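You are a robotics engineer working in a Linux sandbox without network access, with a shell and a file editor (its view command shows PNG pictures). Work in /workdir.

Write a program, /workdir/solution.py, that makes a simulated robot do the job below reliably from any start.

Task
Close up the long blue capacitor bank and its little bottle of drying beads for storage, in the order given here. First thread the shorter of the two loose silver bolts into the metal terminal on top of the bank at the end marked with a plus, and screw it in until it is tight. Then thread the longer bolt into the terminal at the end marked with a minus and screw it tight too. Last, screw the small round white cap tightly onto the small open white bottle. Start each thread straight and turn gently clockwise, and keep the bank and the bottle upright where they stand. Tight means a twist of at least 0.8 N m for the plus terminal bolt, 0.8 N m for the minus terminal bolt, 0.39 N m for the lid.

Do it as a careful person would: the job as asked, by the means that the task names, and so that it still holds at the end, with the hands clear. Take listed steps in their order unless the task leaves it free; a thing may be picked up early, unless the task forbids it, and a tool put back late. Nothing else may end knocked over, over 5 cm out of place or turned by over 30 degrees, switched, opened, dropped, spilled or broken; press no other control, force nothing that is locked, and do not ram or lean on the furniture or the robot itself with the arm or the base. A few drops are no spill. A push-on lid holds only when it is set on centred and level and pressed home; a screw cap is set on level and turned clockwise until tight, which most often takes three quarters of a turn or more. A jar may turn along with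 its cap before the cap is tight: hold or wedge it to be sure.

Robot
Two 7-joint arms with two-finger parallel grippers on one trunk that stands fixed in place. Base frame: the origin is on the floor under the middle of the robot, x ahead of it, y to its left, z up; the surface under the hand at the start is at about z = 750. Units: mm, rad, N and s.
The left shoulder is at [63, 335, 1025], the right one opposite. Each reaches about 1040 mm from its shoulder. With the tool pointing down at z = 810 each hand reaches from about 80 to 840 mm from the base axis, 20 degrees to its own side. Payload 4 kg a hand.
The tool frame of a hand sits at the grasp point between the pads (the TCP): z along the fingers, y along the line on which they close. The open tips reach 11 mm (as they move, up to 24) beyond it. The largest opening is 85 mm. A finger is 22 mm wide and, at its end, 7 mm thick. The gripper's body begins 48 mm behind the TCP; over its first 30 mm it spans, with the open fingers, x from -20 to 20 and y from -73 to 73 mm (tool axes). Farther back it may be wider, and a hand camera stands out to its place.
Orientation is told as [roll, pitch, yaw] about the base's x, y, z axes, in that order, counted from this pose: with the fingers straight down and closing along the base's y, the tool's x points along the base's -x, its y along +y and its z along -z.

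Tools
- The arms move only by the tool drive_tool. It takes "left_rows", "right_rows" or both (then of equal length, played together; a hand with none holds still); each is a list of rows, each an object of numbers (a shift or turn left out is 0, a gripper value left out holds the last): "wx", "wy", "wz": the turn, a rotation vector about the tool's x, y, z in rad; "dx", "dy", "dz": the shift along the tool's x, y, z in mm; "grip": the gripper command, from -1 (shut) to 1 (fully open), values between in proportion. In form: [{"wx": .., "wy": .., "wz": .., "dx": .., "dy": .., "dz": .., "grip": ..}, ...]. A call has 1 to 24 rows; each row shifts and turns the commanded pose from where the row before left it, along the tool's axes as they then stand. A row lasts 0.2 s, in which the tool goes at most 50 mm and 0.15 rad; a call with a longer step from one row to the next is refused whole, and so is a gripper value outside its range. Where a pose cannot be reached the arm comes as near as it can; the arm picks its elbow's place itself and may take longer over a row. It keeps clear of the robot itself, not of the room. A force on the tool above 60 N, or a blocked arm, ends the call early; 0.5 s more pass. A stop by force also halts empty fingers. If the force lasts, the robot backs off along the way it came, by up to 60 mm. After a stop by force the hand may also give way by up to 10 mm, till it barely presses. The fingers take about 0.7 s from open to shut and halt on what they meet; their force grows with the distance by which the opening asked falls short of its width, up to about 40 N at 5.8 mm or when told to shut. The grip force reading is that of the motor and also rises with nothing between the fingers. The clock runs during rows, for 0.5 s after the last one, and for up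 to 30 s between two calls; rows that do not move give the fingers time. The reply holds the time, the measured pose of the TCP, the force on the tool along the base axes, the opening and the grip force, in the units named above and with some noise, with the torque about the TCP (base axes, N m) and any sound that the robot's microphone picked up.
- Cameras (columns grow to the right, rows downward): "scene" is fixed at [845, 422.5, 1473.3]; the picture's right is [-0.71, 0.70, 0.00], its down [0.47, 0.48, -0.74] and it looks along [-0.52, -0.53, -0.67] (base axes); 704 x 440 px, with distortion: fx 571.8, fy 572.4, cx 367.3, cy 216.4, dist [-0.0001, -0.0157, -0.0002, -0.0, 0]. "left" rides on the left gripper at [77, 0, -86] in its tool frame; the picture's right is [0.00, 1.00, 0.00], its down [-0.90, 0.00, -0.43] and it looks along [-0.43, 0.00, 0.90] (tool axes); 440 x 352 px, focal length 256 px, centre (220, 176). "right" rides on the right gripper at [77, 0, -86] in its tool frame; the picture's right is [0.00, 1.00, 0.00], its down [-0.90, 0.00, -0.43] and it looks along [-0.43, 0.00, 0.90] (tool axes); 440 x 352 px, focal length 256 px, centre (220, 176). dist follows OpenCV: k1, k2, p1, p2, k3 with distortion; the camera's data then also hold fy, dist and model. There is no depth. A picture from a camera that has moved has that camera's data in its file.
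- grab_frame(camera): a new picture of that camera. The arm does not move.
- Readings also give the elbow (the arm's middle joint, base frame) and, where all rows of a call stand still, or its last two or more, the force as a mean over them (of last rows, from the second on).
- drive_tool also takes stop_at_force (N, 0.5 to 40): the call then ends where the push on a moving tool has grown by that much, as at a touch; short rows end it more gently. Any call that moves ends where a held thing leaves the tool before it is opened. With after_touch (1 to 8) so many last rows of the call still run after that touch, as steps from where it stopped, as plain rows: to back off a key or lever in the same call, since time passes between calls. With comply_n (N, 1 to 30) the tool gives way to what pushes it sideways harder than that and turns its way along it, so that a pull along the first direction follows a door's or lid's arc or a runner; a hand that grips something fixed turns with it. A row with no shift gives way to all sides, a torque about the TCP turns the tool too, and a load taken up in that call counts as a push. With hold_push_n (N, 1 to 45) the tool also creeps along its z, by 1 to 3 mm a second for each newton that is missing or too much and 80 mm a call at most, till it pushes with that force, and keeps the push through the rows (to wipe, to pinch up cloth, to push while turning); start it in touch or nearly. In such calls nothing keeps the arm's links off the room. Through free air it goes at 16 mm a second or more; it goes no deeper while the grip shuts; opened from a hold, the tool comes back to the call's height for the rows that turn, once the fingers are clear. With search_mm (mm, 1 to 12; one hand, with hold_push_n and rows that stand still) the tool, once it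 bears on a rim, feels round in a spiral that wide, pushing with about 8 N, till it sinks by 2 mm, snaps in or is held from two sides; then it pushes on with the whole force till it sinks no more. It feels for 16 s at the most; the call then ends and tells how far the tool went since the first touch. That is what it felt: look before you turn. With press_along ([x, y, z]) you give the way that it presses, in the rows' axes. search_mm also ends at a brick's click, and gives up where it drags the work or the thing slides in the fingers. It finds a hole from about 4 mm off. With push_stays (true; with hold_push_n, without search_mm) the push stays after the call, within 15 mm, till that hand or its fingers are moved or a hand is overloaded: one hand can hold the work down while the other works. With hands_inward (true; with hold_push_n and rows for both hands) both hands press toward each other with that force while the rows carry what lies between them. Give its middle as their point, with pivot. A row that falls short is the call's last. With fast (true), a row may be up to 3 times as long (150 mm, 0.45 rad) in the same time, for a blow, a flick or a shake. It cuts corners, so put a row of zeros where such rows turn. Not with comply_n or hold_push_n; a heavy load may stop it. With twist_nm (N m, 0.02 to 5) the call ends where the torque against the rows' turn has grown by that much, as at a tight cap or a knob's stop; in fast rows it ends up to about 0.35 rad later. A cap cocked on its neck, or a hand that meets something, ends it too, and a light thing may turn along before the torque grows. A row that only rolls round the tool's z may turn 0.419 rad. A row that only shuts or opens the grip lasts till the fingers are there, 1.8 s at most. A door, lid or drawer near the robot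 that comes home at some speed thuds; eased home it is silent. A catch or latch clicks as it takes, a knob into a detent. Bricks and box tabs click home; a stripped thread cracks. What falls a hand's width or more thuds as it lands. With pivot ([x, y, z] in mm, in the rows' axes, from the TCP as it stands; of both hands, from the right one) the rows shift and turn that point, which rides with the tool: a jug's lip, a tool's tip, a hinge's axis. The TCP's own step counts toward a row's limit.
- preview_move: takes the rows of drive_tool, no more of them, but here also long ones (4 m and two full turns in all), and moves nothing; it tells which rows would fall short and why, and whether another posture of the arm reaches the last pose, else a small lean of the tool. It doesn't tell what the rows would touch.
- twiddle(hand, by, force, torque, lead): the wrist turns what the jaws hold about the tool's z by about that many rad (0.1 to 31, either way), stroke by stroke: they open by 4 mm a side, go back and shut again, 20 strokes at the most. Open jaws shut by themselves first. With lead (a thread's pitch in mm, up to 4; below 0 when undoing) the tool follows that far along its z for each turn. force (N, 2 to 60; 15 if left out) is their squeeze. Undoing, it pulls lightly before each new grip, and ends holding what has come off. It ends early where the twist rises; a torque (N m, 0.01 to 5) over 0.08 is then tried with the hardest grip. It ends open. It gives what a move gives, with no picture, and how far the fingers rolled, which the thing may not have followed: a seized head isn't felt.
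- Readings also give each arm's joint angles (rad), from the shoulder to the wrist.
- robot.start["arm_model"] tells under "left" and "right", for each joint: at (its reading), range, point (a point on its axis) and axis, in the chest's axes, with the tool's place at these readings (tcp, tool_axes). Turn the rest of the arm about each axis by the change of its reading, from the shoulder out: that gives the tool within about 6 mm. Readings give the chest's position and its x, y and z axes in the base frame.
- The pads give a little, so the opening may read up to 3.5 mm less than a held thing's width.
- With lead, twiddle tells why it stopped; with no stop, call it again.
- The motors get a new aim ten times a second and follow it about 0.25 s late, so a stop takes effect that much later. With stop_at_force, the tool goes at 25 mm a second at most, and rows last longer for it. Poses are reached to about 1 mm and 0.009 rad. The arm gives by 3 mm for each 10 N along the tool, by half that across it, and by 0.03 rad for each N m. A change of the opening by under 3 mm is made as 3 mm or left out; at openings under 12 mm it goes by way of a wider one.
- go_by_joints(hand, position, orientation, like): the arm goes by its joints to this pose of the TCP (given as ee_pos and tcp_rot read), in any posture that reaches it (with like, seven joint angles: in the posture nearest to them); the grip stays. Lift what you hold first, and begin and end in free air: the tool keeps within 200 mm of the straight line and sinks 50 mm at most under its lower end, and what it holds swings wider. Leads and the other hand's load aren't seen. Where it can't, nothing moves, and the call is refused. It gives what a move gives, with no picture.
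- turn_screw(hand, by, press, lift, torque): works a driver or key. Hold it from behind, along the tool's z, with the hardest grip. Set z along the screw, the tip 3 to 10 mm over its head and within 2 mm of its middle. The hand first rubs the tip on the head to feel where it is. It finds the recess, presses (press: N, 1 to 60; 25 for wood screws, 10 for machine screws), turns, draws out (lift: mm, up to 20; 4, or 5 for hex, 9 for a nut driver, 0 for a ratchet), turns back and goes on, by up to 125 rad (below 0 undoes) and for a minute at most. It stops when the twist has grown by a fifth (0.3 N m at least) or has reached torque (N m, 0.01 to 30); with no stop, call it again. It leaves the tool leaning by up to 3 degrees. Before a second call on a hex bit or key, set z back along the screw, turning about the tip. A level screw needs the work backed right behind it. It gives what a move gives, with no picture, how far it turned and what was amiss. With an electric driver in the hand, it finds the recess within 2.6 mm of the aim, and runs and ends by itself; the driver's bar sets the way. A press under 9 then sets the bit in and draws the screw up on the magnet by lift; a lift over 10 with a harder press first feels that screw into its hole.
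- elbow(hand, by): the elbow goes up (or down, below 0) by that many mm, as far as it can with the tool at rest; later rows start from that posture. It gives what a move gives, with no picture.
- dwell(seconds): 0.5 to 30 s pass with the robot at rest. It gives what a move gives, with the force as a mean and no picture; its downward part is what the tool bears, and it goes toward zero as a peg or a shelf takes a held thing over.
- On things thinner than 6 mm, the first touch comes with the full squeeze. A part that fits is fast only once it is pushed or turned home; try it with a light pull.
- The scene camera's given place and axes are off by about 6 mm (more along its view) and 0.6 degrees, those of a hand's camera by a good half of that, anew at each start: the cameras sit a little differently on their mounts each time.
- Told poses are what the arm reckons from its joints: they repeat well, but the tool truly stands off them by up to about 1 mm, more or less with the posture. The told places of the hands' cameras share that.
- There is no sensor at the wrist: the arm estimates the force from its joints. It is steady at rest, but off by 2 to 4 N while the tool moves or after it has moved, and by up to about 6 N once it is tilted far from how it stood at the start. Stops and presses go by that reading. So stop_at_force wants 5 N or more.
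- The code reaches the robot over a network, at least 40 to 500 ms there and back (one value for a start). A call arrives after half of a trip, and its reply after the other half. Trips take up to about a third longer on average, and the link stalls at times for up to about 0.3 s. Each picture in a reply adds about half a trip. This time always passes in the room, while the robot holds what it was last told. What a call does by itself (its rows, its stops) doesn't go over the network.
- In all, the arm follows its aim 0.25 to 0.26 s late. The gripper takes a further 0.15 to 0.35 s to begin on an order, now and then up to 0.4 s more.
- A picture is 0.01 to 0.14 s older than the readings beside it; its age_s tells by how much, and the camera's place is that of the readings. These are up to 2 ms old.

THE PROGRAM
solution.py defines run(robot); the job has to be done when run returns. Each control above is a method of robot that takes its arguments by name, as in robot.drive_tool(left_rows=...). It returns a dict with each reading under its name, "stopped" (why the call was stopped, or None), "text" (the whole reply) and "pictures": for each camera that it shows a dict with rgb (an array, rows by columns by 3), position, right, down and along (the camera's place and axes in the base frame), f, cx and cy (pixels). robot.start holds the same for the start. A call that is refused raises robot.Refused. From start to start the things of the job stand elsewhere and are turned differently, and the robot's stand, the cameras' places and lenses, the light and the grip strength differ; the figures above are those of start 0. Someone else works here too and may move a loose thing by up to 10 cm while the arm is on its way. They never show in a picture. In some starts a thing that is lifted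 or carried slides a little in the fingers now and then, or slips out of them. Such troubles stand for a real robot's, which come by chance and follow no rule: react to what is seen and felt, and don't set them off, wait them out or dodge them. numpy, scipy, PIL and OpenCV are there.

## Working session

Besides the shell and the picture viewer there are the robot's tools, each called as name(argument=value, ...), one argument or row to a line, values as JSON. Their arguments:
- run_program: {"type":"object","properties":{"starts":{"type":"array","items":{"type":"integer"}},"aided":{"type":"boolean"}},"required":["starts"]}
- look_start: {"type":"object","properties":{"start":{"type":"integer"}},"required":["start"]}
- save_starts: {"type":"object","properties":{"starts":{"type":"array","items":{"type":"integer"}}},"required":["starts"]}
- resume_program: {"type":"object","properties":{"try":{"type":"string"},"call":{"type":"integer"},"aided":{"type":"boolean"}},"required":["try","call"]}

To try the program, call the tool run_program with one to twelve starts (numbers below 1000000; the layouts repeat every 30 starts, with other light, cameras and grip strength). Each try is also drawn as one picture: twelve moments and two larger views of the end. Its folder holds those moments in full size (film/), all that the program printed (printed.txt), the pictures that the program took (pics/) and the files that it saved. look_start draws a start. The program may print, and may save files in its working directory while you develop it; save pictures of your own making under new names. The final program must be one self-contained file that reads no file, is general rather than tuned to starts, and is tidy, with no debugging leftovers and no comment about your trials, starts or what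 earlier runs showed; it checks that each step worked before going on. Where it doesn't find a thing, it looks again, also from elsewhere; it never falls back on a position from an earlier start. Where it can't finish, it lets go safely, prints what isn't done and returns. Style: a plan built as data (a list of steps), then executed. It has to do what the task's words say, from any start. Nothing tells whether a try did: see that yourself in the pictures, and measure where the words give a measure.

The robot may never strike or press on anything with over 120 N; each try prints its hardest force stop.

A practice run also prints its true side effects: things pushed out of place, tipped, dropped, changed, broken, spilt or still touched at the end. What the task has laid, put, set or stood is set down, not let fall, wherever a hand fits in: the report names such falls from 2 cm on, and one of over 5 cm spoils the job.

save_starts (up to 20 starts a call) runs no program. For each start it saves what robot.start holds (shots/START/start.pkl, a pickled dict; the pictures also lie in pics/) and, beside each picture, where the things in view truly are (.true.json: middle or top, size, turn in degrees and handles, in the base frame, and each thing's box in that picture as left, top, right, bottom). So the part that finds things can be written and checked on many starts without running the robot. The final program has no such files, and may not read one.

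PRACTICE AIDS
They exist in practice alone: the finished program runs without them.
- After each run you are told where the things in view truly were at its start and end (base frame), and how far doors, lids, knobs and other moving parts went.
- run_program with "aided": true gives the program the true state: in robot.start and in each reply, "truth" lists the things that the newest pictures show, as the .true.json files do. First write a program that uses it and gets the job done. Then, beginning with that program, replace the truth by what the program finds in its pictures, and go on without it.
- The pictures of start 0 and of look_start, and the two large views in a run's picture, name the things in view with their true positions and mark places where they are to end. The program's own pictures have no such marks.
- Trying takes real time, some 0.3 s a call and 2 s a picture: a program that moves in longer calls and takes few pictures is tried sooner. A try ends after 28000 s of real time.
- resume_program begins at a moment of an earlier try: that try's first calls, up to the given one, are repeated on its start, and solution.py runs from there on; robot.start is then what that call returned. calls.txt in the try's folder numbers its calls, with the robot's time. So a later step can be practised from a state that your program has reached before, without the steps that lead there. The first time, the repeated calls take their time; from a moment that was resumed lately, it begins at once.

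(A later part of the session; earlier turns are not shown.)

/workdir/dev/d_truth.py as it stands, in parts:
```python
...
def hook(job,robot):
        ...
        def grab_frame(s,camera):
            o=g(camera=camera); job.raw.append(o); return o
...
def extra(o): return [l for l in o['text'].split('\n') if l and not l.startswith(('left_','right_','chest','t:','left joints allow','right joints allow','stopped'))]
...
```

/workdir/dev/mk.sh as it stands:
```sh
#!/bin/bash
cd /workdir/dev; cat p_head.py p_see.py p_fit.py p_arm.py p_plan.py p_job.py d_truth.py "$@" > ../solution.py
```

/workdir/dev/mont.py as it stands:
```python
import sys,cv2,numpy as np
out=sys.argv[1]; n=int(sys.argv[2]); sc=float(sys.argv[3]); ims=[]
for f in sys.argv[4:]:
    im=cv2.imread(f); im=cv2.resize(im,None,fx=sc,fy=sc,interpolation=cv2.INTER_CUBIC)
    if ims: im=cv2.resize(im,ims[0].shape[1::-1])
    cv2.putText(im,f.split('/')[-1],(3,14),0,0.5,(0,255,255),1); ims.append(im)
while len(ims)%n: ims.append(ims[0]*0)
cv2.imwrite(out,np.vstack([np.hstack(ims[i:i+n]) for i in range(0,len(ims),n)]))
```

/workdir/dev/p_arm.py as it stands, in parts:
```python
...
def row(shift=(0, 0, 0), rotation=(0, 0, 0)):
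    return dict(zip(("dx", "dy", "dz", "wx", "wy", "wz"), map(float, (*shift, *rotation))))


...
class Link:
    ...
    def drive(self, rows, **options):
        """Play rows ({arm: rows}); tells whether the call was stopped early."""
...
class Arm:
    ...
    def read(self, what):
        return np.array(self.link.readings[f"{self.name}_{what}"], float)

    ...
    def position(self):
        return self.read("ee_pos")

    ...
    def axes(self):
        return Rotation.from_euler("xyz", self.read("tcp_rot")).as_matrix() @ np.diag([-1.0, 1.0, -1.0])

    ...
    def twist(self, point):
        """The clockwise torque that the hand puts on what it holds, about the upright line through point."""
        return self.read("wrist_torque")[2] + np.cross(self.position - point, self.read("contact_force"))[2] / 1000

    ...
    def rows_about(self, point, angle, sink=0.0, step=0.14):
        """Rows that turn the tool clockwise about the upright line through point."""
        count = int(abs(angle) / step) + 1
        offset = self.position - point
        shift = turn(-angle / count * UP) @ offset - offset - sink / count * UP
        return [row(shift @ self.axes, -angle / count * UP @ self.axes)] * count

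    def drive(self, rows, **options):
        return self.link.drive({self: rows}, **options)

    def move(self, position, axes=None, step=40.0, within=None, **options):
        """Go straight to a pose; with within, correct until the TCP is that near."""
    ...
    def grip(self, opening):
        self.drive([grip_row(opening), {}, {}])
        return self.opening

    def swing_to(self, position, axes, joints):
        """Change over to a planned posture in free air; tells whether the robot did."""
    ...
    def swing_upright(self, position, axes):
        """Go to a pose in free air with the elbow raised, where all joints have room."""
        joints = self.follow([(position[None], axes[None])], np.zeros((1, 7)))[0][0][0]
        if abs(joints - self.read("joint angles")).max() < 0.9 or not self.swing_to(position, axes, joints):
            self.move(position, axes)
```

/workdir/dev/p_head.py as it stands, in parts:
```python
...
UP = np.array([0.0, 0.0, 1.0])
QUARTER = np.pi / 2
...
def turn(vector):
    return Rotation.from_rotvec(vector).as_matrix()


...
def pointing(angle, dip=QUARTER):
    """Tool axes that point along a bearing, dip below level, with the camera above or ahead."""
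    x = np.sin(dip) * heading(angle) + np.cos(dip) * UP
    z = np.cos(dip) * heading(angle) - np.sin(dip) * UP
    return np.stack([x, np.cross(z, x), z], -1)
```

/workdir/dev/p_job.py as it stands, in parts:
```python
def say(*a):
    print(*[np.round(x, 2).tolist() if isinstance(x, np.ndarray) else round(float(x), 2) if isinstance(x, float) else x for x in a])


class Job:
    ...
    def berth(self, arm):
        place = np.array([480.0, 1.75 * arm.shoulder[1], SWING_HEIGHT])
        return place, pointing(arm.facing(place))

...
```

run_program(
  starts=[6,0],
  aided=true,
)

```text
start 6: the program ran to its end; ended at 171 s after 98 calls; force stops 0; side effects: gel bottle is still touched; gel bottle/cap is still touched; picture: runs/030_start6/film.png
truly, at the start (base frame, mm): supercapacitor bank middle [590.0, -131.0, 821.0], turned -111.0 degrees; silica gel bottle middle [373.0, 249.0, 782.0], turned 65.0 degrees; plus terminal bolt middle [380.0, -180.0, 776.0], turned 90.0 degrees; lid middle [370.0, 120.0, 756.0], turned 90.0 degrees; steel parts dish middle [650.0, 345.0, 771.0], turned 90.0 degrees; insulating tape middle [620.0, 150.0, 759.0], turned 90.0 degrees; plus terminal nut middle [380.0, -180.0, 765.0], turned to 90.0 degrees (shut 0.0, open 7862.0); plus terminal washer middle [380.0, -180.0, 758.0], slid to -0.2 (shut 0.0, open 27.0); minus terminal bolt middle [380.0, -20.0, 784.0], turned 90.0 degrees; round battery middle [715.0, 241.0, 757.0], turned 78.0 degrees; nine-volt battery middle [718.0, 165.0, 774.0], turned 75.0 degrees; minus terminal nut middle [380.0, -20.0, 765.0], turned to 90.0 degrees (shut 0.0, open 12470.0); minus terminal washer middle [380.0, -20.0, 758.0], slid to -0.2 (shut 0.0, open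 43.0); round battery middle [750.0, 241.0, 757.0], turned 98.0 degrees; pen pot middle [595.0, 570.0, 799.0], turned 90.0 degrees; nine-volt battery middle [730.0, 115.0, 774.0], turned 100.0 degrees
truly, at the end (base frame, mm): supercapacitor bank middle [590.0, -131.0, 821.0], turned -111.0 degrees; silica gel bottle middle [373.0, 249.0, 782.0], turned 67.0 degrees; lid middle [373.0, 249.0, 812.0], turned 166.0 degrees; insulating tape middle [620.0, 150.0, 759.0], turned 90.0 degrees; minus terminal bolt middle [380.0, -20.0, 784.0], turned 90.0 degrees; minus terminal nut middle [380.0, -20.0, 765.0], turned to 90.0 degrees (shut 0.0, open 12470.0); minus terminal washer middle [380.0, -20.0, 758.0], slid to -0.2 (shut 0.0, open 43.0); steel parts dish middle [650.0, 345.0, 771.0], turned 90.0 degrees; round battery middle [715.0, 241.0, 757.0], turned 78.0 degrees; nine-volt battery middle [718.0, 165.0, 774.0], turned 75.0 degrees; round battery middle [750.0, 241.0, 757.0], turned 98.0 degrees; pen pot middle [595.0, 570.0, 799.0], turned 90.0 degrees; nine-volt battery middle [730.0, 115.0, 774.0], turned 100.0 degrees; plus terminal bolt middle [380.0, -180.0, 776.0], turned 90.0 degrees; plus terminal nut middle [380.0, -180.0, 765.0], turned to 90.0 degrees (shut 0.0, open 7862.0); plus terminal washer middle [380.0, -180.0, 758.0], slid to -0.2 (shut 0.0, open 27.0)
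truly, parts that move: plus terminal nut turns from 0 (shut) to 7862 (open) degrees: 90 at the start, 90 to 90 on the way, 90 at the end; plus terminal washer slides from 0 (shut) to 27 (open) mm: -0.2 at the start, -0.2 to -0.2 on the way, -0.2 at the end; minus terminal nut turns from 0 (shut) to 12470 (open) degrees: 90 at the start, 90 to 90 on the way, 90 at the end; minus terminal washer slides from 0 (shut) to 43 (open) mm: -0.2 at the start, -0.2 to -0.2 on the way, -0.2 at the end; disc case lid turns from 0 (shut) to 175 (open) degrees: -0 at the start, -0 to -0 on the way, -0 at the end; minus spring washer slides from 0 (shut) to 44 (open) mm: 0.3 at the start, 0.3 to 0.3 on the way, 0.3 at the end
74.0, 248.0, 782.0] 65.0 0 None
      truth lid [374.0, 248.0, 815.0] 67.0 0 None
0 0 [373.0, 248.5, 835.9] yaw [0.0, 0.0, -169.42] F [-1.0, -3.0, 5.8] T [0.05, -0.03, 0.09] 29.9  []
    twist 0.09 0.21 29.9
      truth silica gel bottle [374.0, 249.0, 782.0] 66.0 0 None
      truth lid [374.0, 249.0, 814.0] 37.0 0 None
0 1 [372.9, 248.1, 835.6] yaw [-0.17, 0.0, 160.89] F [-1.0, -0.4, 5.3] T [-0.1, -0.17, 0.01] 29.9  []
    twist 0.01 0.05 29.9
      truth silica gel bottle [374.0, 248.0, 782.0] 65.0 0 None
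      truth lid [374.0, 248.0, 814.0] 8.0 0 None
0 2 [372.8, 248.0, 835.5] yaw [-0.11, 0.0, 130.98] F [-0.8, -0.3, 4.9] T [-0.2, -0.05, -0.04] 29.9  []
    twist -0.04 -0.04 29.9
      truth silica gel bottle [374.0, 248.0, 782.0] 65.0 0 None
      truth lid [374.0, 248.0, 814.0] -22.0 0 None
regrip [372.3, 247.5, 835.8] yaw [0.11, -0.34, -139.11] F [0.1, -1.7, 0.0] T [0.23, -0.2, 0.02] 30.4  []
1 0 [372.0, 248.3, 835.5] yaw [0.11, -0.11, -169.19] F [-0.7, -1.5, 5.9] T [-0.08, -0.26, 0.01] 30.4  []
    twist 0.01 0.03 29.9
      truth silica gel bottle [374.0, 249.0, 782.0] 66.0 0 None
      truth lid [374.0, 249.0, 813.0] -52.0 0 None
1 1 [372.0, 248.4, 835.2] yaw [-0.06, -0.23, 160.89] F [-0.7, -2.0, 5.8] T [0.1, -0.33, -0.05] 30.4  []
    twist -0.05 0.03 29.9
      truth silica gel bottle [374.0, 248.0, 782.0] 66.0 0 None
      truth lid [374.0, 248.0, 813.0] -82.0 0 None
1 2 [372.0, 248.9, 834.7] yaw [-0.17, -0.11, 130.98] F [0.0, -0.2, 6.1] T [-0.23, -0.28, 0.0] 30.4  []
    twist 0.0 0.01 29.9
      truth silica gel bottle [374.0, 248.0, 782.0] 66.0 0 None
      truth lid [374.0, 248.0, 813.0] -112.0 0 None
regrip [372.4, 248.1, 834.8] yaw [0.11, -0.11, -139.17] F [-1.5, -1.3, 0.2] T [0.06, -0.56, -0.14] 29.9  []
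2 0 [372.4, 248.8, 834.4] yaw [0.11, 0.11, -169.19] F [-0.9, -3.5, 6.9] T [-0.02, -0.26, -0.07] 29.9  []
    twist -0.07 0.18 29.9
      truth silica gel bottle [374.0, 249.0, 782.0] 66.0 0 None
      truth lid [374.0, 249.0, 812.0] -142.0 0 None
2 1 [372.4, 248.8, 834.1] yaw [0.0, 0.11, 160.6] F [0.8, -1.5, 5.4] T [0.01, -0.2, 0.08] 29.9  []
    twist 0.08 0.19 29.9
      truth silica gel bottle [374.0, 249.0, 782.0] 66.0 0 None
      truth lid [374.0, 249.0, 812.0] -172.0 0 None
2 2 [372.0, 249.1, 834.2] yaw [0.11, 0.11, 138.48] F [-0.2, -1.0, 0.5] T [0.22, -0.27, -0.1] 29.9 stopped in row 6 (ri []
    twist -0.1 0.2 29.9
      truth silica gel bottle [373.0, 249.0, 782.0] 67.0 0 None
      truth lid [373.0, 249.0, 812.0] 166.0 0 None

start 0: the program ran to its end; ended at 187 s after 105 calls; force stops 0; side effects: gel bottle is still touched; gel bottle/cap is still touched; picture: runs/030_start0/film.png
truly, at the start (base frame, mm): supercapacitor bank middle [569.0, -50.0, 821.0], turned 104.0 degrees; silica gel bottle middle [533.0, 185.0, 782.0], turned 148.0 degrees; plus terminal bolt middle [380.0, -130.0, 776.0], turned 90.0 degrees; plus terminal nut middle [380.0, -130.0, 765.0], turned to 90.0 degrees (shut 0.0, open 7862.0); plus terminal washer middle [380.0, -130.0, 758.0], slid to -0.2 (shut 0.0, open 27.0); minus terminal bolt middle [380.0, 30.0, 784.0], turned 90.0 degrees; minus terminal nut middle [380.0, 30.0, 765.0], turned to 90.0 degrees (shut 0.0, open 12470.0); minus terminal washer middle [380.0, 30.0, 758.0], slid to -0.2 (shut 0.0, open 43.0); lid middle [370.0, 170.0, 756.0], turned 90.0 degrees
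truly, at the end (base frame, mm): supercapacitor bank middle [566.0, -60.0, 821.0], turned 108.0 degrees; silica gel bottle middle [534.0, 182.0, 782.0], turned 160.0 degrees; lid middle [534.0, 182.0, 812.0], turned -80.0 degrees; insulating tape middle [620.0, 200.0, 759.0], turned 90.0 degrees; nine-volt battery middle [718.0, 215.0, 774.0], turned 75.0 degrees; steel parts dish middle [650.0, 395.0, 771.0], turned 90.0 degrees; test lamp middle [850.0, 200.0, 771.0], turned 82.0 degrees; ceramic fuse middle [840.0, 297.0, 753.0], turned 75.0 degrees; plus terminal bolt middle [380.0, -130.0, 776.0], turned 90.0 degrees; plus terminal nut middle [380.0, -130.0, 765.0], turned to 90.0 degrees (shut 0.0, open 7862.0); plus terminal washer middle [380.0, -130.0, 758.0], slid to -0.2 (shut 0.0, open 27.0); glass fuse middle [880.0, 285.0, 753.0], turned 115.0 degrees; black clip lead middle [863.0, -93.0, 752.0]
truly, parts that move: plus terminal nut turns from 0 (shut) to 7862 (open) degrees: 90 at the start, 90 to 90 on the way, 90 at the end; plus terminal washer slides from 0 (shut) to 27 (open) mm: -0.2 at the start, -0.2 to -0.2 on the way, -0.2 at the end; minus terminal nut turns from 0 (shut) to 12470 (open) degrees: 90 at the start, 90 to 90 on the way, 90 at the end; minus terminal washer slides from 0 (shut) to 43 (open) mm: -0.2 at the start, -0.2 to -0.2 on the way, -0.2 at the end; disc case lid turns from 0 (shut) to 175 (open) degrees: -0 at the start, -0 to -0 on the way, -0 at the end; minus spring washer slides from 0 (shut) to 44 (open) mm: 0.3 at the start, 0.3 to 0.3 on the way, 0.3 at the end
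0 0 None
      truth lid [534.0, 182.0, 815.0] 175.0 0 None
0 0 [535.0, 182.5, 834.7] yaw [0.0, 0.0, -152.64] F [0.0, 3.3, 5.9] T [-0.25, 0.24, 0.17] 30.4  []
    twist 0.18 0.02 31.2
      truth silica gel bottle [535.0, 182.0, 782.0] 159.0 0 None
      truth lid [535.0, 182.0, 814.0] 146.0 0 None
0 1 [534.8, 181.6, 834.5] yaw [0.0, 0.0, 177.1] F [-1.1, 5.1, 4.6] T [-0.08, 0.04, 0.02] 30.4  []
    twist 0.03 -0.07 31.2
      truth silica gel bottle [535.0, 181.0, 782.0] 159.0 0 None
      truth lid [535.0, 182.0, 814.0] 115.0 0 None
0 2 [534.0, 181.3, 834.0] yaw [-0.29, -0.11, 146.91] F [-0.8, 3.4, 2.2] T [-0.21, 0.16, -0.18] 30.4  []
    twist -0.18 -0.19 31.2
      truth silica gel bottle [534.0, 181.0, 782.0] 159.0 0 None
      truth lid [534.0, 181.0, 814.0] 85.0 0 None
regrip [532.5, 181.4, 834.3] yaw [-0.17, 0.11, -123.42] F [0.3, -0.8, -1.6] T [-0.06, -0.08, -0.1] 30.0  []
1 0 [532.5, 181.5, 833.9] yaw [-0.11, 0.17, -153.32] F [-0.6, -0.7, 3.1] T [-0.12, 0.03, 0.02] 30.0  []
    twist 0.02 0.0 31.2
      truth silica gel bottle [534.0, 182.0, 782.0] 160.0 0 None
      truth lid [534.0, 182.0, 813.0] 55.0 0 None
1 1 [532.3, 181.9, 833.6] yaw [-0.29, 0.11, 176.99] F [-1.8, 0.8, 5.6] T [-0.15, -0.12, -0.09] 30.0  []
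    twist -0.09 -0.13 31.2
      truth silica gel bottle [534.0, 182.0, 782.0] 159.0 0 None
      truth lid [534.0, 182.0, 813.0] 26.0 0 None
1 2 [532.6, 182.3, 833.1] yaw [-0.29, 0.23, 146.73] F [-0.8, 1.5, 5.0] T [-0.03, -0.02, -0.04] 30.0  []
    twist -0.04 -0.05 31.2
      truth silica gel bottle [534.0, 182.0, 782.0] 160.0 0 None
      truth lid [534.0, 182.0, 812.0] -5.0 0 None
regrip [532.3, 181.1, 833.5] yaw [-0.23, -0.23, -123.19] F [1.9, -1.4, 0.7] T [-0.04, 0.17, -0.12] 30.4  []
2 0 [532.7, 181.0, 833.0] yaw [-0.17, -0.17, -153.09] F [-0.5, -0.1, 7.2] T [0.09, 0.29, -0.04] 30.4  []
    twist -0.04 -0.14 31.2
      truth silica gel bottle [534.0, 182.0, 782.0] 160.0 0 None
      truth lid [534.0, 182.0, 812.0] -34.0 0 None
2 1 [532.3, 182.2, 832.6] yaw [-0.4, -0.23, 176.81] F [-2.4, -0.5, 6.2] T [-0.02, -0.1, -0.04] 30.4  []
    twist -0.04 -0.18 31.2
      truth silica gel bottle [534.0, 182.0, 782.0] 160.0 0 None
      truth lid [534.0, 182.0, 812.0] -65.0 0 None
2 2 [532.1, 182.5, 832.4] yaw [-0.29, -0.23, 160.89] F [-2.1, 0.6, -1.9] T [0.04, -0.29, -0.33] 30.4 stopped in row 4 (le []
    twist -0.33 -0.05 30.8
      truth silica gel bottle [534.0, 182.0, 782.0] 160.0 0 None
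      truth lid [534.0, 182.0, 812.0] -80.0 0 None
```

```bash
cd /workdir; head -22 runs/030_start6/printed.txt | cut -c1-250; head -22 runs/030_start0/printed.txt | cut -c1-250; tail -42 runs/030_start0/trace.txt | head -30 | cut -c1-220
```

```text
CAL left [1.63, -1.21, 2.27, 1.91, 2.37, 1.25] [370.17, 120.11, 762.0] 0.17
CAL right [-1.95, 0.99, -5.22, 1.79, -3.3, -0.21] [369.2, 119.84, 762.0] 0.3
  sight bottle [372.91, 249.3, 814.0] 65.45 0.74
  sight cap [368.7, 119.79, 762.0] 0.0 0.95
  sight cap [368.77, 119.84, 762.0] 0.0 0.95
  gripped [368.4, 119.9, 775.8] yaw [0.0, 0.23, -124.39] F [-0.5, -1.4, 1.6] T [0.3, -0.19, 0.16] 30.4  []
  stance 0.18 left 270.0 400.63 90.0 [-1.17, 0.69, -0.6, 1.84, -0.71, 1.64, 2.4]
   joints [-1.08, 1.31, -0.43, 1.77, -0.5, 1.25, 2.73] [247.8, 690.0, 1134.9]
  sight bottle [373.26, 249.82, 814.0] 63.03 0.89
side grip [373.1, 260.8, 786.6] yaw [-0.29, 79.41, 89.78] F [-0.2, 4.5, 11.3] T [1.1, 0.27, -0.14] 30.4  []
      truth silica gel bottle [373.0, 249.0, 782.0] 65.0 0 None
  sight bottle [372.3, 247.88, 814.0] 65.64 0.83
  sight cap [372.95, 248.97, 920.8] 0.0 0.86
held [0.11, 0.34, 13.8] [-0.6, 0.04, 13.8]
over [373.1, 248.4, 844.6] yaw [0.0, 0.0, -139.4] F [0.0, -1.4, -1.0] T [0.28, -0.09, 0.04] 29.9  []
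      truth silica gel bottle [374.0, 248.0, 782.0] 65.0 0 None
      truth lid [374.0, 249.0, 823.0] 67.0 0 None
touch True
touch [372.8, 247.8, 836.5] yaw [0.0, 0.0, -139.34] F [-0.4, -2.1, -0.4] T [0.33, -0.17, 0.02] 29.9 stopped in row 12 (r []
      truth silica gel bottle [374.0, 248.0, 782.0] 65.0 0 None
      truth lid [374.0, 248.0, 815.0] 67.0 0 None
0 0 [373.0, 248.5, 835.9] yaw [0.0, 0.0, -169.42] F [-1.0, -3.0, 5.8] T [0.05, -0.03, 0.09] 29.9  []
CAL left [3.34, 0.71, -2.89, 3.3, 2.49, -5.67] [370.16, 170.11, 762.0] 0.05
CAL right [0.31, -2.57, 4.25, 3.58, 0.62, -1.04] [370.55, 169.82, 762.0] 0.15
  sight bottle [532.68, 185.28, 814.0] 146.13 0.77
  sight cap [369.89, 170.18, 762.0] 0.0 0.91
  sight cap [369.65, 170.13, 762.0] 0.0 0.68
  gripped [369.6, 170.0, 776.7] yaw [-0.17, 0.06, 151.89] F [-1.7, 0.1, -0.5] T [-0.08, -0.04, 0.04] 30.4  []
  stance 0.3 right 12.0 56.69 90.0 [1.11, 0.65, -0.36, 1.82, -1.26, -1.35, 0.75]
   joints [1.2, 1.26, -0.23, 1.74, -1.07, -1.52, 0.23] [211.7, 40.9, 1152.9]
  sight bottle [533.28, 189.55, 814.0] -21.49 0.57
side grip [524.3, 180.1, 787.3] yaw [-1.72, 79.58, -169.6] F [-0.7, 5.0, 10.3] T [-0.42, 1.3, -0.58] 31.2  []
      truth silica gel bottle [533.0, 182.0, 782.0] 159.0 0 None
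  sight bottle [532.54, 181.47, 814.0] 156.34 0.75
  sight cap [531.75, 184.94, 920.0] 0.0 0.86
held [-0.03, -0.09, 14.7] [-0.83, -0.76, 14.7]
over [534.0, 181.6, 845.9] yaw [0.11, 0.17, -122.9] F [-0.7, 0.8, 0.5] T [-0.09, 0.05, -0.03] 30.4  []
      truth silica gel bottle [534.0, 182.0, 782.0] 159.0 0 None
      truth lid [534.0, 182.0, 825.0] 175.0 0 None
touch True
touch [533.6, 181.7, 834.8] yaw [0.0, 0.17, -122.9] F [-0.6, 0.7, 0.8] T [-0.17, -0.17, -0.06] 30.4 stopped in row 14 (l []
      truth silica gel bottle [534.0, 182.0, 782.0] 159.0 0 None
      truth lid [534.0, 182.0, 815.0] 175.0 0 None
0 0 [535.0, 182.5, 834.7] yaw [0.0, 0.0, -152.64] F [0.0, 3.3, 5.9] T [-0.25, 0.24, 0.17] 30.4  []
93.7 drive l 2 [369.7, 170.1, 775.4] [0, 0, 152] [0.0, 0.7, -0.6, 2.2, 0.8, 0.5, -0.7] el [321, 327, 1354] F [0.1, 2.1, -0.3] 47.2  
94.9 drive l 2 [370.3, 170.6, 775.6] [0, 0, 152] [0.0, 0.7, -0.6, 2.2, 0.8, 0.5, -0.7] el [322, 324, 1354] F [-0.7, 1.0, 0.3] 47.2  
96.0 drive l 2 [369.7, 170.1, 776.8] [0, 0, 152] [0.1, 0.7, -0.6, 2.2, 0.8, 0.5, -0.7] el [321, 323, 1355] F [-1.5, -0.1, -1.2] 47.2  
98.0 drive l 3 [369.6, 170.0, 776.7] [0, 0, 152] [0.1, 0.7, -0.6, 2.2, 0.8, 0.5, -0.8] el [320, 324, 1356] F [-1.7, 0.1, -0.5] 30.4  
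99.5 drive l 4 [369.0, 169.6, 802.0] [0, 0, 152] [-0.0, 0.6, -0.7, 2.1, 0.7, 0.6, -0.7] el [302, 338, 1369] F [0.4, 1.4, -2.2] 30.4  
100.8 drive l 3 [369.7, 169.7, 855.1] [0, 0, 152] [-0.1, 0.5, -0.8, 2.1, 0.6, 0.8, -0.6] el [267, 363, 1390] F [-1.1, -1.1, -0.6] 30.4  
104.1 drive l 13 [479.5, 586.3, 1059.0] [0, 0, -149] [-0.9, 0.5, -0.6, 1.2, 0.3, 1.5, -0.2] el [181, 495, 1392] F [-1.3, 0.7, 0.7] 30.4  
105.3 drive l 2 [480.3, 585.2, 1059.9] [0, 0, -149] [-0.9, 0.5, -0.6, 1.2, 0.3, 1.5, -0.2] el [180, 495, 1393] F [-1.2, 0.0, -1.3] 30.4  
107.0 drive r 3 [479.6, -586.2, 1060.5] [0, 0, 149] [-0.3, 0.5, 0.5, 1.3, -0.2, 1.5, 0.2] el [240, -383, 1401] F [0.7, -0.2, -0.8] 64.4  
116.0 go_by r 0 [453.3, 168.6, 1075.3] [0, 80, -168] [1.1, 0.6, -0.3, 1.8, -1.3, -1.3, 0.7] el [175, -106, 1362] F [4.2, 1.2, 1.1] 64.4  
118.3 drive r 8 [452.4, 168.3, 797.5] [0, 80, -168] [1.2, 1.3, -0.2, 1.7, -1.1, -1.5, 0.2] el [212, 41, 1153] F [3.0, 1.2, 0.9] 64.4  
119.4 drive r 2 [478.1, 173.1, 798.1] [0, 80, -168] [1.2, 1.3, -0.2, 1.7, -1.0, -1.5, 0.3] el [225, 35, 1154] F [4.0, 2.1, 0.2] 64.4  
122.6 drive r 5 [519.9, 185.1, 787.2] [0, 80, -169] [1.1, 1.3, -0.2, 1.6, -1.0, -1.4, 0.3] el [248, 28, 1142] F [-1.4, 2.7, 3.4] 64.0  
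123.7 drive r 2 [520.0, 185.2, 787.5] [-1, 80, -169] [1.1, 1.3, -0.2, 1.6, -1.0, -1.4, 0.3] el [248, 28, 1142] F [-2.0, 5.3, 5.1] 64.0  
124.8 drive r 2 [520.4, 184.5, 787.3] [-1, 80, -169] [1.1, 1.3, -0.2, 1.6, -1.0, -1.4, 0.3] el [248, 28, 1141] F [-2.9, 7.6, 7.0] 63.6  
126.0 drive r 2 [520.9, 184.1, 787.3] [0, 80, -168] [1.1, 1.3, -0.2, 1.6, -1.0, -1.4, 0.3] el [249, 27, 1142] F [-4.5, 8.8, 9.5] 64.0  
127.9 drive r 3 [524.3, 180.1, 787.3] [-2, 80, -170] [1.1, 1.3, -0.2, 1.6, -1.0, -1.4, 0.3] el [252, 25, 1143] F [-0.7, 5.0, 10.3] 31.2  
130.8 drive l 9 [505.8, 312.2, 949.2] [0, 0, -123] [-0.3, 0.5, -0.6, 1.6, 0.3, 1.1, -1.3] el [239, 401, 1399] F [-2.2, -0.1, -1.0] 30.4  
132.5 drive l 5 [532.8, 185.2, 934.7] [0, 0, -123] [-0.0, 0.6, -0.5, 1.5, 0.3, 1.1, -1.6] el [295, 345, 1374] F [-0.6, 0.7, -0.9] 30.4  
137.4 drive l 5 [532.4, 182.2, 846.0] [0, 0, -123] [0.0, 0.7, -0.5, 1.6, 0.4, 0.9, -1.6] el [333, 334, 1345] F [-0.5, 0.6, 0.6] 30.4  
138.5 drive l 2 [534.1, 181.7, 845.5] [0, 0, -123] [0.0, 0.7, -0.5, 1.6, 0.4, 0.9, -1.6] el [335, 336, 1343] F [-1.9, 1.2, -0.7] 30.4  
139.7 drive l 2 [534.0, 181.6, 845.9] [0, 0, -123] [0.0, 0.7, -0.5, 1.6, 0.4, 0.9, -1.6] el [334, 334, 1344] F [-0.7, 0.8, 0.5] 30.4  
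143.5 drive l 20 [533.6, 181.7, 834.8] [0, 0, -123] [0.0, 0.7, -0.5, 1.6, 0.4, 0.9, -1.6] el [339, 332, 1340] F [-0.6, 0.7, 0.8] 30.4 stopped in row 14 (left hand): the force on the tool changed by as much as was asked; 
146.6 drive l 8 [535.0, 182.5, 834.7] [0, 0, -153] [-0.1, 0.8, -0.6, 1.6, 0.5, 0.9, -1.2] el [348, 353, 1331] F [0.0, 3.3, 5.9] 30.4  
149.2 drive l 8 [534.8, 181.6, 834.5] [0, 0, 177] [-0.1, 0.8, -0.7, 1.6, 0.6, 1.0, -0.7] el [357, 371, 1320] F [-1.1, 5.1, 4.6] 30.4  
151.9 drive l 8 [534.0, 181.3, 834.0] [0, 0, 147] [-0.2, 0.8, -0.8, 1.6, 0.7, 1.0, -0.3] el [365, 388, 1308] F [-0.8, 3.4, 2.2] 30.4  
154.8 drive l 3 [533.7, 182.4, 834.0] [0, 0, 147] [-0.2, 0.8, -0.8, 1.6, 0.7, 1.0, -0.3] el [365, 389, 1309] F [-0.4, -0.2, -1.2] 42.4  
158.1 drive l 13 [532.9, 178.2, 831.5] [0, 0, -123] [0.1, 0.7, -0.4, 1.6, 0.4, 0.9, -1.6] el [337, 322, 1342] F [-0.8, 0.1, -0.7] 42.4  
159.2 drive l 2 [532.3, 180.8, 834.1] [0, 0, -123] [0.0, 0.7, -0.4, 1.6, 0.4, 0.9, -1.6] el [335, 324, 1344] F [-2.4, -0.3, -1.8] 42.4  
160.4 drive l 2 [532.0, 181.7, 834.0] [0, 0, -123] [0.0, 0.7, -0.4, 1.6, 0.4, 0.9, -1.6] el [336, 323, 1343] F [-1.7, 0.0, -1.9] 42.4  
```

View /workdir/runs/030_start0/film.png

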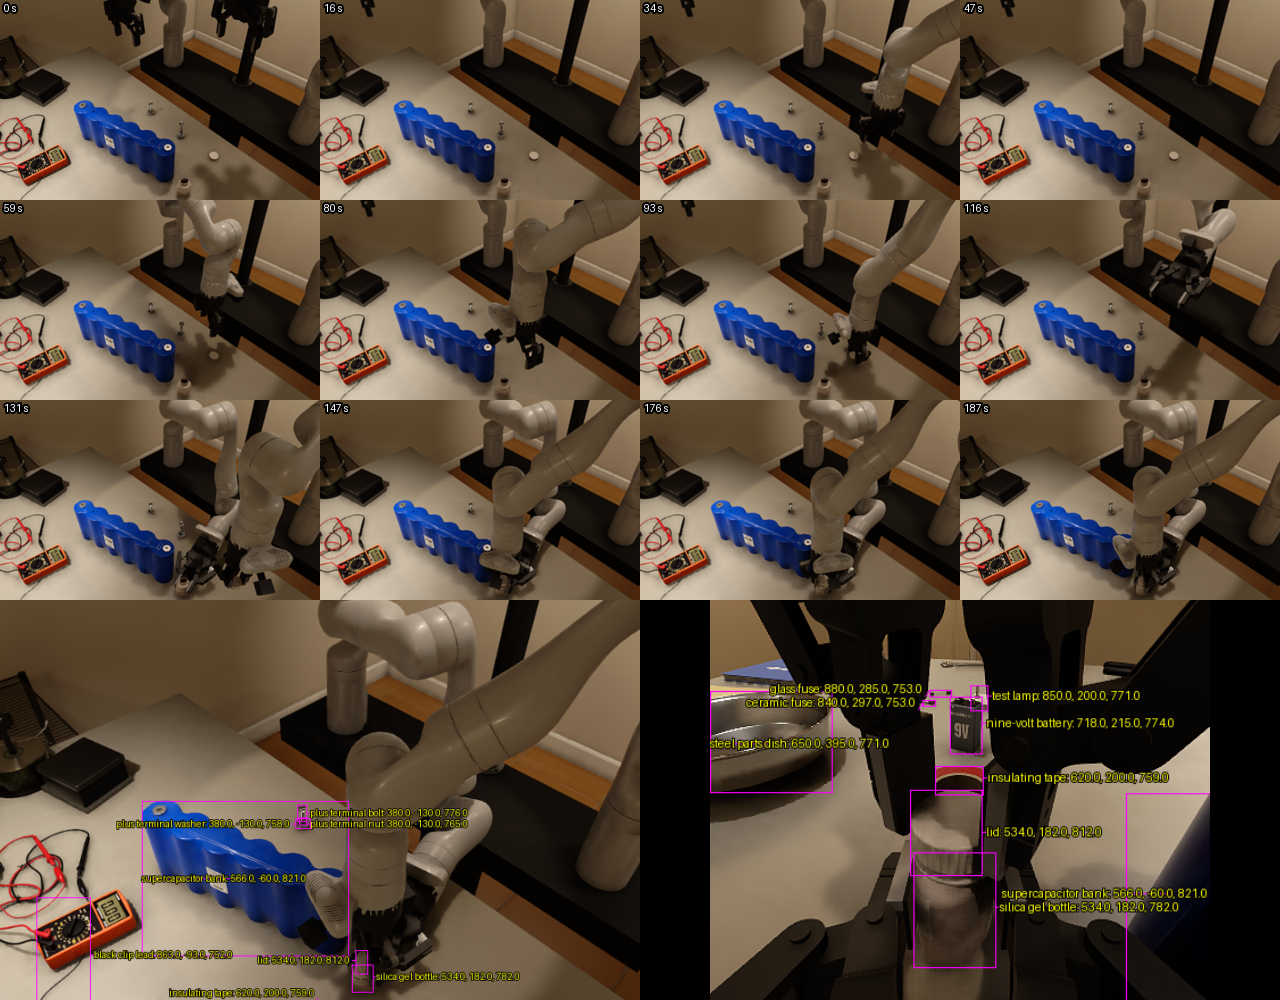

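```bash
cd /workdir; grep -n " l " runs/030_start6/trace.txt | tail -9 | cut -c1-220; ls runs/030_start6/pics | tail -30 | tr '\n' ' '; ls runs/030_start6/film; python dev/mont.py /tmp/a.png 2 1 runs/030_start6/film/*1[01]* runs/030_start0/film/*1[01]*
```

```text
37:105.0 go_by l 0 [372.7, 331.1, 1074.6] [1, 80, 90] [-1.2, 0.7, -0.6, 1.8, -0.7, 1.6, 2.4] el [156, 579, 1350] F [-0.7, 0.2, 0.3] 64.4  
38:107.1 drive l 8 [373.6, 328.3, 798.1] [-1, 80, 89] [-1.1, 1.3, -0.4, 1.8, -0.5, 1.2, 2.7] el [249, 690, 1134] F [-0.6, 0.2, 0.2] 64.4  
39:108.1 drive l 2 [373.5, 330.9, 798.0] [-1, 80, 90] [-1.1, 1.3, -0.4, 1.8, -0.5, 1.2, 2.7] el [248, 690, 1135] F [-0.9, 0.2, 0.5] 64.4  
40:109.3 drive l 2 [372.3, 305.2, 797.6] [2, 80, 91] [-1.0, 1.3, -0.5, 1.8, -0.5, 1.2, 2.7] el [257, 686, 1133] F [-1.9, -0.5, 0.1] 64.4  
41:112.2 drive l 5 [372.5, 261.0, 787.1] [-1, 80, 89] [-1.0, 1.4, -0.5, 1.9, -0.5, 1.0, 2.7] el [264, 688, 1111] F [0.2, 1.7, 2.4] 64.4  
42:113.1 drive l 2 [372.6, 260.7, 786.6] [0, 79, 90] [-1.0, 1.4, -0.5, 1.9, -0.5, 1.0, 2.7] el [265, 687, 1113] F [-1.7, 1.6, 4.9] 64.4  
43:114.1 drive l 2 [372.9, 261.0, 786.9] [0, 80, 90] [-1.0, 1.4, -0.5, 1.9, -0.5, 1.0, 2.7] el [265, 687, 1112] F [-2.3, 1.9, 8.7] 64.4  
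44:115.1 drive l 2 [373.2, 260.9, 786.7] [0, 80, 90] [-1.0, 1.4, -0.5, 1.9, -0.5, 1.0, 2.7] el [265, 687, 1112] F [-1.2, 3.8, 11.2] 64.4  
45:117.0 drive l 3 [373.1, 260.8, 786.6] [0, 79, 90] [-1.0, 1.4, -0.5, 1.9, -0.5, 1.0, 2.7] el [265, 687, 1112] F [-0.2, 4.5, 11.3] 30.4  
054_right.json 054_right.png 069_left.json 069_left.png 076_left.json 076_left.png 082_right.json 082_right.png 086_right.json 086_right.png 088_right.json 088_right.png 090_right.json 090_right.png 093_right.json 093_right.png 095_right.json 095_right.png 102_right.json 102_right.png 104_right.json 104_right.png 107_right.json 107_right.png 114_right.json 114_right.png 116_right.json 116_right.png 118_right.json 118_right.png 00_0s.png
01_16s.png
02_29s.png
03_43s.png
04_62s.png
05_78s.png
06_85s.png
07_105s.png
08_122s.png
09_139s.png
10_157s.png
11_171s.png
```

View /workdir/runs/030_start6/film.png

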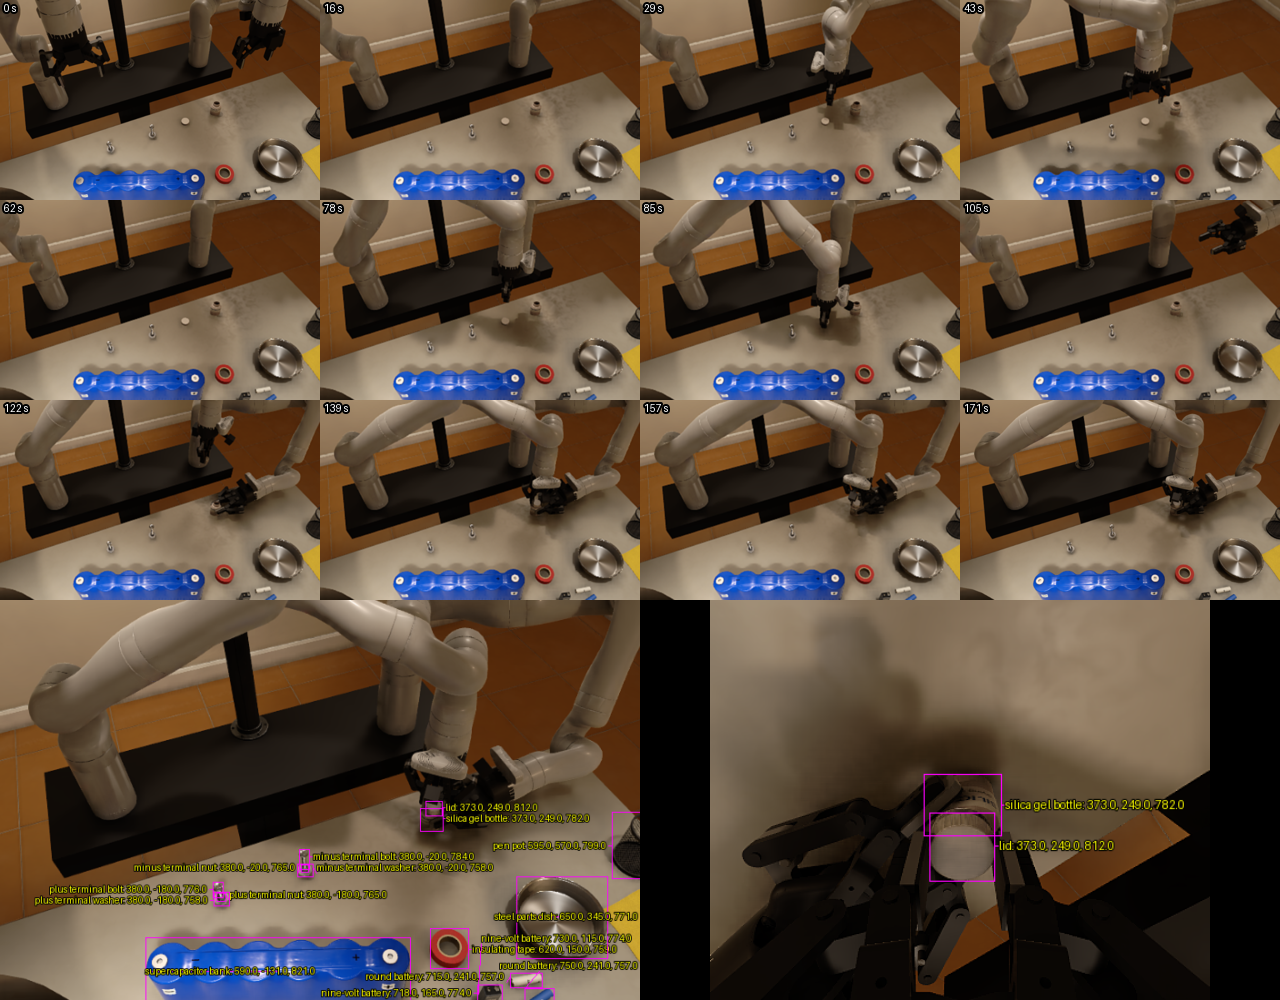

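```bash
cd /workdir/dev; cat > e31.py <<'E'
def run(robot):
    job=Job(robot); hook(job,robot); a=job.left
    a.swing_upright(*job.berth(a))
    a.swing_to(np.array([373.,380,1074]),pointing(-QUARTER,np.radians(10)),np.array([-1.17,0.69,-0.6,1.84,-0.71,1.64,2.4]))
    def probe(dip,roll,op,z0):
        ax=pointing(-QUARTER,np.radians(dip))@turn(np.radians(roll)*UP)
        a.grip(op)
        a.move(np.array([373.,380,850]),ax)
        a.move(np.array([373.,380,z0]),ax,within=1.0,stop_at_force=8)
        t=a.drive([row(-1.5*UP@a.axes)]*60,stop_at_force=5)
        a.drive([{}]*3)
        say(dip,roll,op,t,'h',a.position[2]-750,np.degrees(np.arcsin(-a.axes[2,2])),a.read('contact_force'),a.read('wrist_torque'))
        a.move(a.position+40*UP)
    for d in (3,7,10,15,20,30): probe(d,0,50,815)
    for d in (10,): probe(d,-30,50,825); probe(d,-60,50,835)
    for op in (30,64):
        for d in (5,20,35,50): probe(d,-90,op,835)
E
./mk.sh e31.py
```

```text
(no output)
```

run_program(
  starts=[6],
  aided=true,
)

```text
start 6: the program ran to its end; ended at 230 s after 112 calls; force stops 0; side effects: none; picture: runs/031_start6/film.png
truly, at the start (base frame, mm): supercapacitor bank middle [590.0, -131.0, 821.0], turned -111.0 degrees; silica gel bottle middle [373.0, 249.0, 782.0], turned 65.0 degrees; plus terminal bolt middle [380.0, -180.0, 776.0], turned 90.0 degrees; lid middle [370.0, 120.0, 756.0], turned 90.0 degrees; steel parts dish middle [650.0, 345.0, 771.0], turned 90.0 degrees; insulating tape middle [620.0, 150.0, 759.0], turned 90.0 degrees; plus terminal nut middle [380.0, -180.0, 765.0], turned to 90.0 degrees (shut 0.0, open 7862.0); plus terminal washer middle [380.0, -180.0, 758.0], slid to -0.2 (shut 0.0, open 27.0);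 minus terminal bolt middle [380.0, -20.0, 784.0], turned 90.0 degrees; round battery middle [715.0, 241.0, 757.0], turned 78.0 degrees; nine-volt battery middle [718.0, 165.0, 774.0], turned 75.0 degrees; minus terminal nut middle [380.0, -20.0, 765.0], turned to 90.0 degrees (shut 0.0, open 12470.0); minus terminal washer middle [380.0, -20.0, 758.0], slid to -0.2 (shut 0.0, open 43.0); round battery middle [750.0, 241.0, 757.0], turned 98.0 degrees; pen pot middle [595.0, 570.0, 799.0], turned 90.0 degrees; nine-volt battery middle [730.0, 115.0, 774.0], turned 100.0 degrees
truly, at the end (base frame, mm): supercapacitor bank middle [590.0, -131.0, 821.0], turned -111.0 degrees; silica gel bottle middle [373.0, 249.0, 782.0], turned 65.0 degrees; lid middle [370.0, 120.0, 756.0], turned 90.0 degrees; steel parts dish middle [650.0, 345.0, 771.0], turned 90.0 degrees; pen pot middle [595.0, 570.0, 799.0], turned 90.0 degrees; insulating tape middle [620.0, 150.0, 759.0], turned 90.0 degrees; round battery middle [715.0, 241.0, 757.0], turned 78.0 degrees; plus terminal bolt middle [380.0, -180.0, 776.0], turned 90.0 degrees; minus terminal bolt middle [380.0, -20.0, 784.0], turned 90.0 degrees; plus terminal nut middle [380.0, -180.0, 765.0], turned to 90.0 degrees (shut 0.0, open 7862.0); minus terminal nut middle [380.0, -20.0, 765.0], turned to 90.0 degrees (shut 0.0, open 12470.0); minus terminal washer middle [380.0, -20.0, 758.0], slid to -0.2 (shut 0.0, open 43.0); round battery middle [750.0, 241.0, 757.0], turned 98.0 degrees; plus terminal washer middle [380.0, -180.0, 758.0], slid to -0.2 (shut 0.0, open 27.0); nine-volt battery middle [718.0, 165.0, 774.0], turned 75.0 degrees; yellow duster middle [752.0, 537.0, 751.0], its own corners [[855.0, 437.0,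 751.0], [854.0, 634.0, 751.0], [655.0, 634.0, 751.0], [657.0, 437.0, 752.0]], 100% lying open
truly, parts that move: plus terminal nut turns from 0 (shut) to 7862 (open) degrees: 90 at the start, 90 to 90 on the way, 90 at the end; plus terminal washer slides from 0 (shut) to 27 (open) mm: -0.2 at the start, -0.2 to -0.2 on the way, -0.2 at the end; minus terminal nut turns from 0 (shut) to 12470 (open) degrees: 90 at the start, 90 to 90 on the way, 90 at the end; minus terminal washer slides from 0 (shut) to 43 (open) mm: -0.2 at the start, -0.2 to -0.2 on the way, -0.2 at the end
3 0 50 True h 48.0 3.31 [-0.6, 1.4, 2.2] [0.1, -0.11, 0.08]
7 0 50 True h 42.0 7.21 [-0.4, 0.7, 1.3] [0.04, -0.02, 0.06]
10 0 50 True h 37.2 10.19 [-0.6, 1.5, 1.3] [0.0, 0.02, 0.2]
15 0 50 True h 29.6 15.0 [-0.8, 0.5, 0.9] [-0.14, -0.05, 0.15]
20 0 50 True h 20.9 20.21 [-0.6, -1.7, 0.6] [0.12, 0.02, -0.09]
30 0 50 True h 20.0 30.13 [-1.9, -0.7, 0.8] [0.07, -0.2, 0.22]
10 -30 50 True h 38.3 10.09 [0.0, -0.3, 0.4] [-0.22, -0.02, -0.11]
10 -60 50 True h 49.7 10.23 [0.0, 0.3, 3.7] [0.32, -0.04, 0.03]
5 -90 30 True h 59.7 4.8 [-1.3, -0.1, 1.6] [0.04, -0.07, 0.22]
20 -90 30 True h 37.9 20.1 [0.5, 0.3, 0.6] [-0.15, -0.12, -0.1]
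35 -90 30 True h 31.8 34.77 [-1.4, 0.6, 1.6] [-0.13, -0.09, 0.11]
50 -90 30 True h 31.1 49.89 [-1.1, -0.3, 1.3] [0.13, -0.19, 0.1]
5 -90 64 True h 60.6 5.2 [-0.2, -0.4, 0.7] [0.08, -0.27, -0.06]
20 -90 64 True h 48.9 19.98 [-0.9, -0.7, 2.0] [0.1, -0.13, 0.02]
35 -90 64 True h 40.8 35.51 [0.4, 0.5, 3.8] [-0.06, -0.01, -0.09]
50 -90 64 True h 35.1 50.29 [-1.7, 1.2, 3.8] [0.09, -0.37, 0.08]
```

```bash
cd /workdir/dev; cat > e32.py <<'E'
def run(robot):
    job=Job(robot); L,R=job.arms
    t,h=(L,R) if L.position[2]>R.position[2] else (R,L)
    def yaw():
        T={x['name']:x for x in robot.grab_frame(camera=t.name)['truth']}
        return [(T[n]['yaw'],T[n]['centre']) for n in('lid','silica gel bottle') if n in T]
    c=t.position.copy(); a0=t.angle
    t.grip(42); t.move(c,pointing(a0+1.2),within=0.7); t.grip(0); say('shut',t.twist(c),h.twist(c),t.read('grasp_force'),yaw())
    for i in range(24):
        t.drive(t.rows_about(c,0.04,step=0.05)+[{}]*2)
        say(round(np.degrees(t.angle),1),'T',t.twist(c),h.twist(c),t.opening,h.opening,'F',t.read('contact_force'),h.read('contact_force'),yaw(),extra(job.link.readings))
    t.grip(42); say('open',t.twist(c),h.twist(c),yaw())
E
./mk.sh e32.py; tail -3 ../runs/030_start0/calls.txt; tail -3 ../runs/030_start6/calls.txt
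```

```text
103 184.7 s grab_frame
104 186.6 s drive_tool
105 186.8 s grab_frame
96 169.0 s grab_frame
97 170.9 s drive_tool
98 170.9 s grab_frame
```

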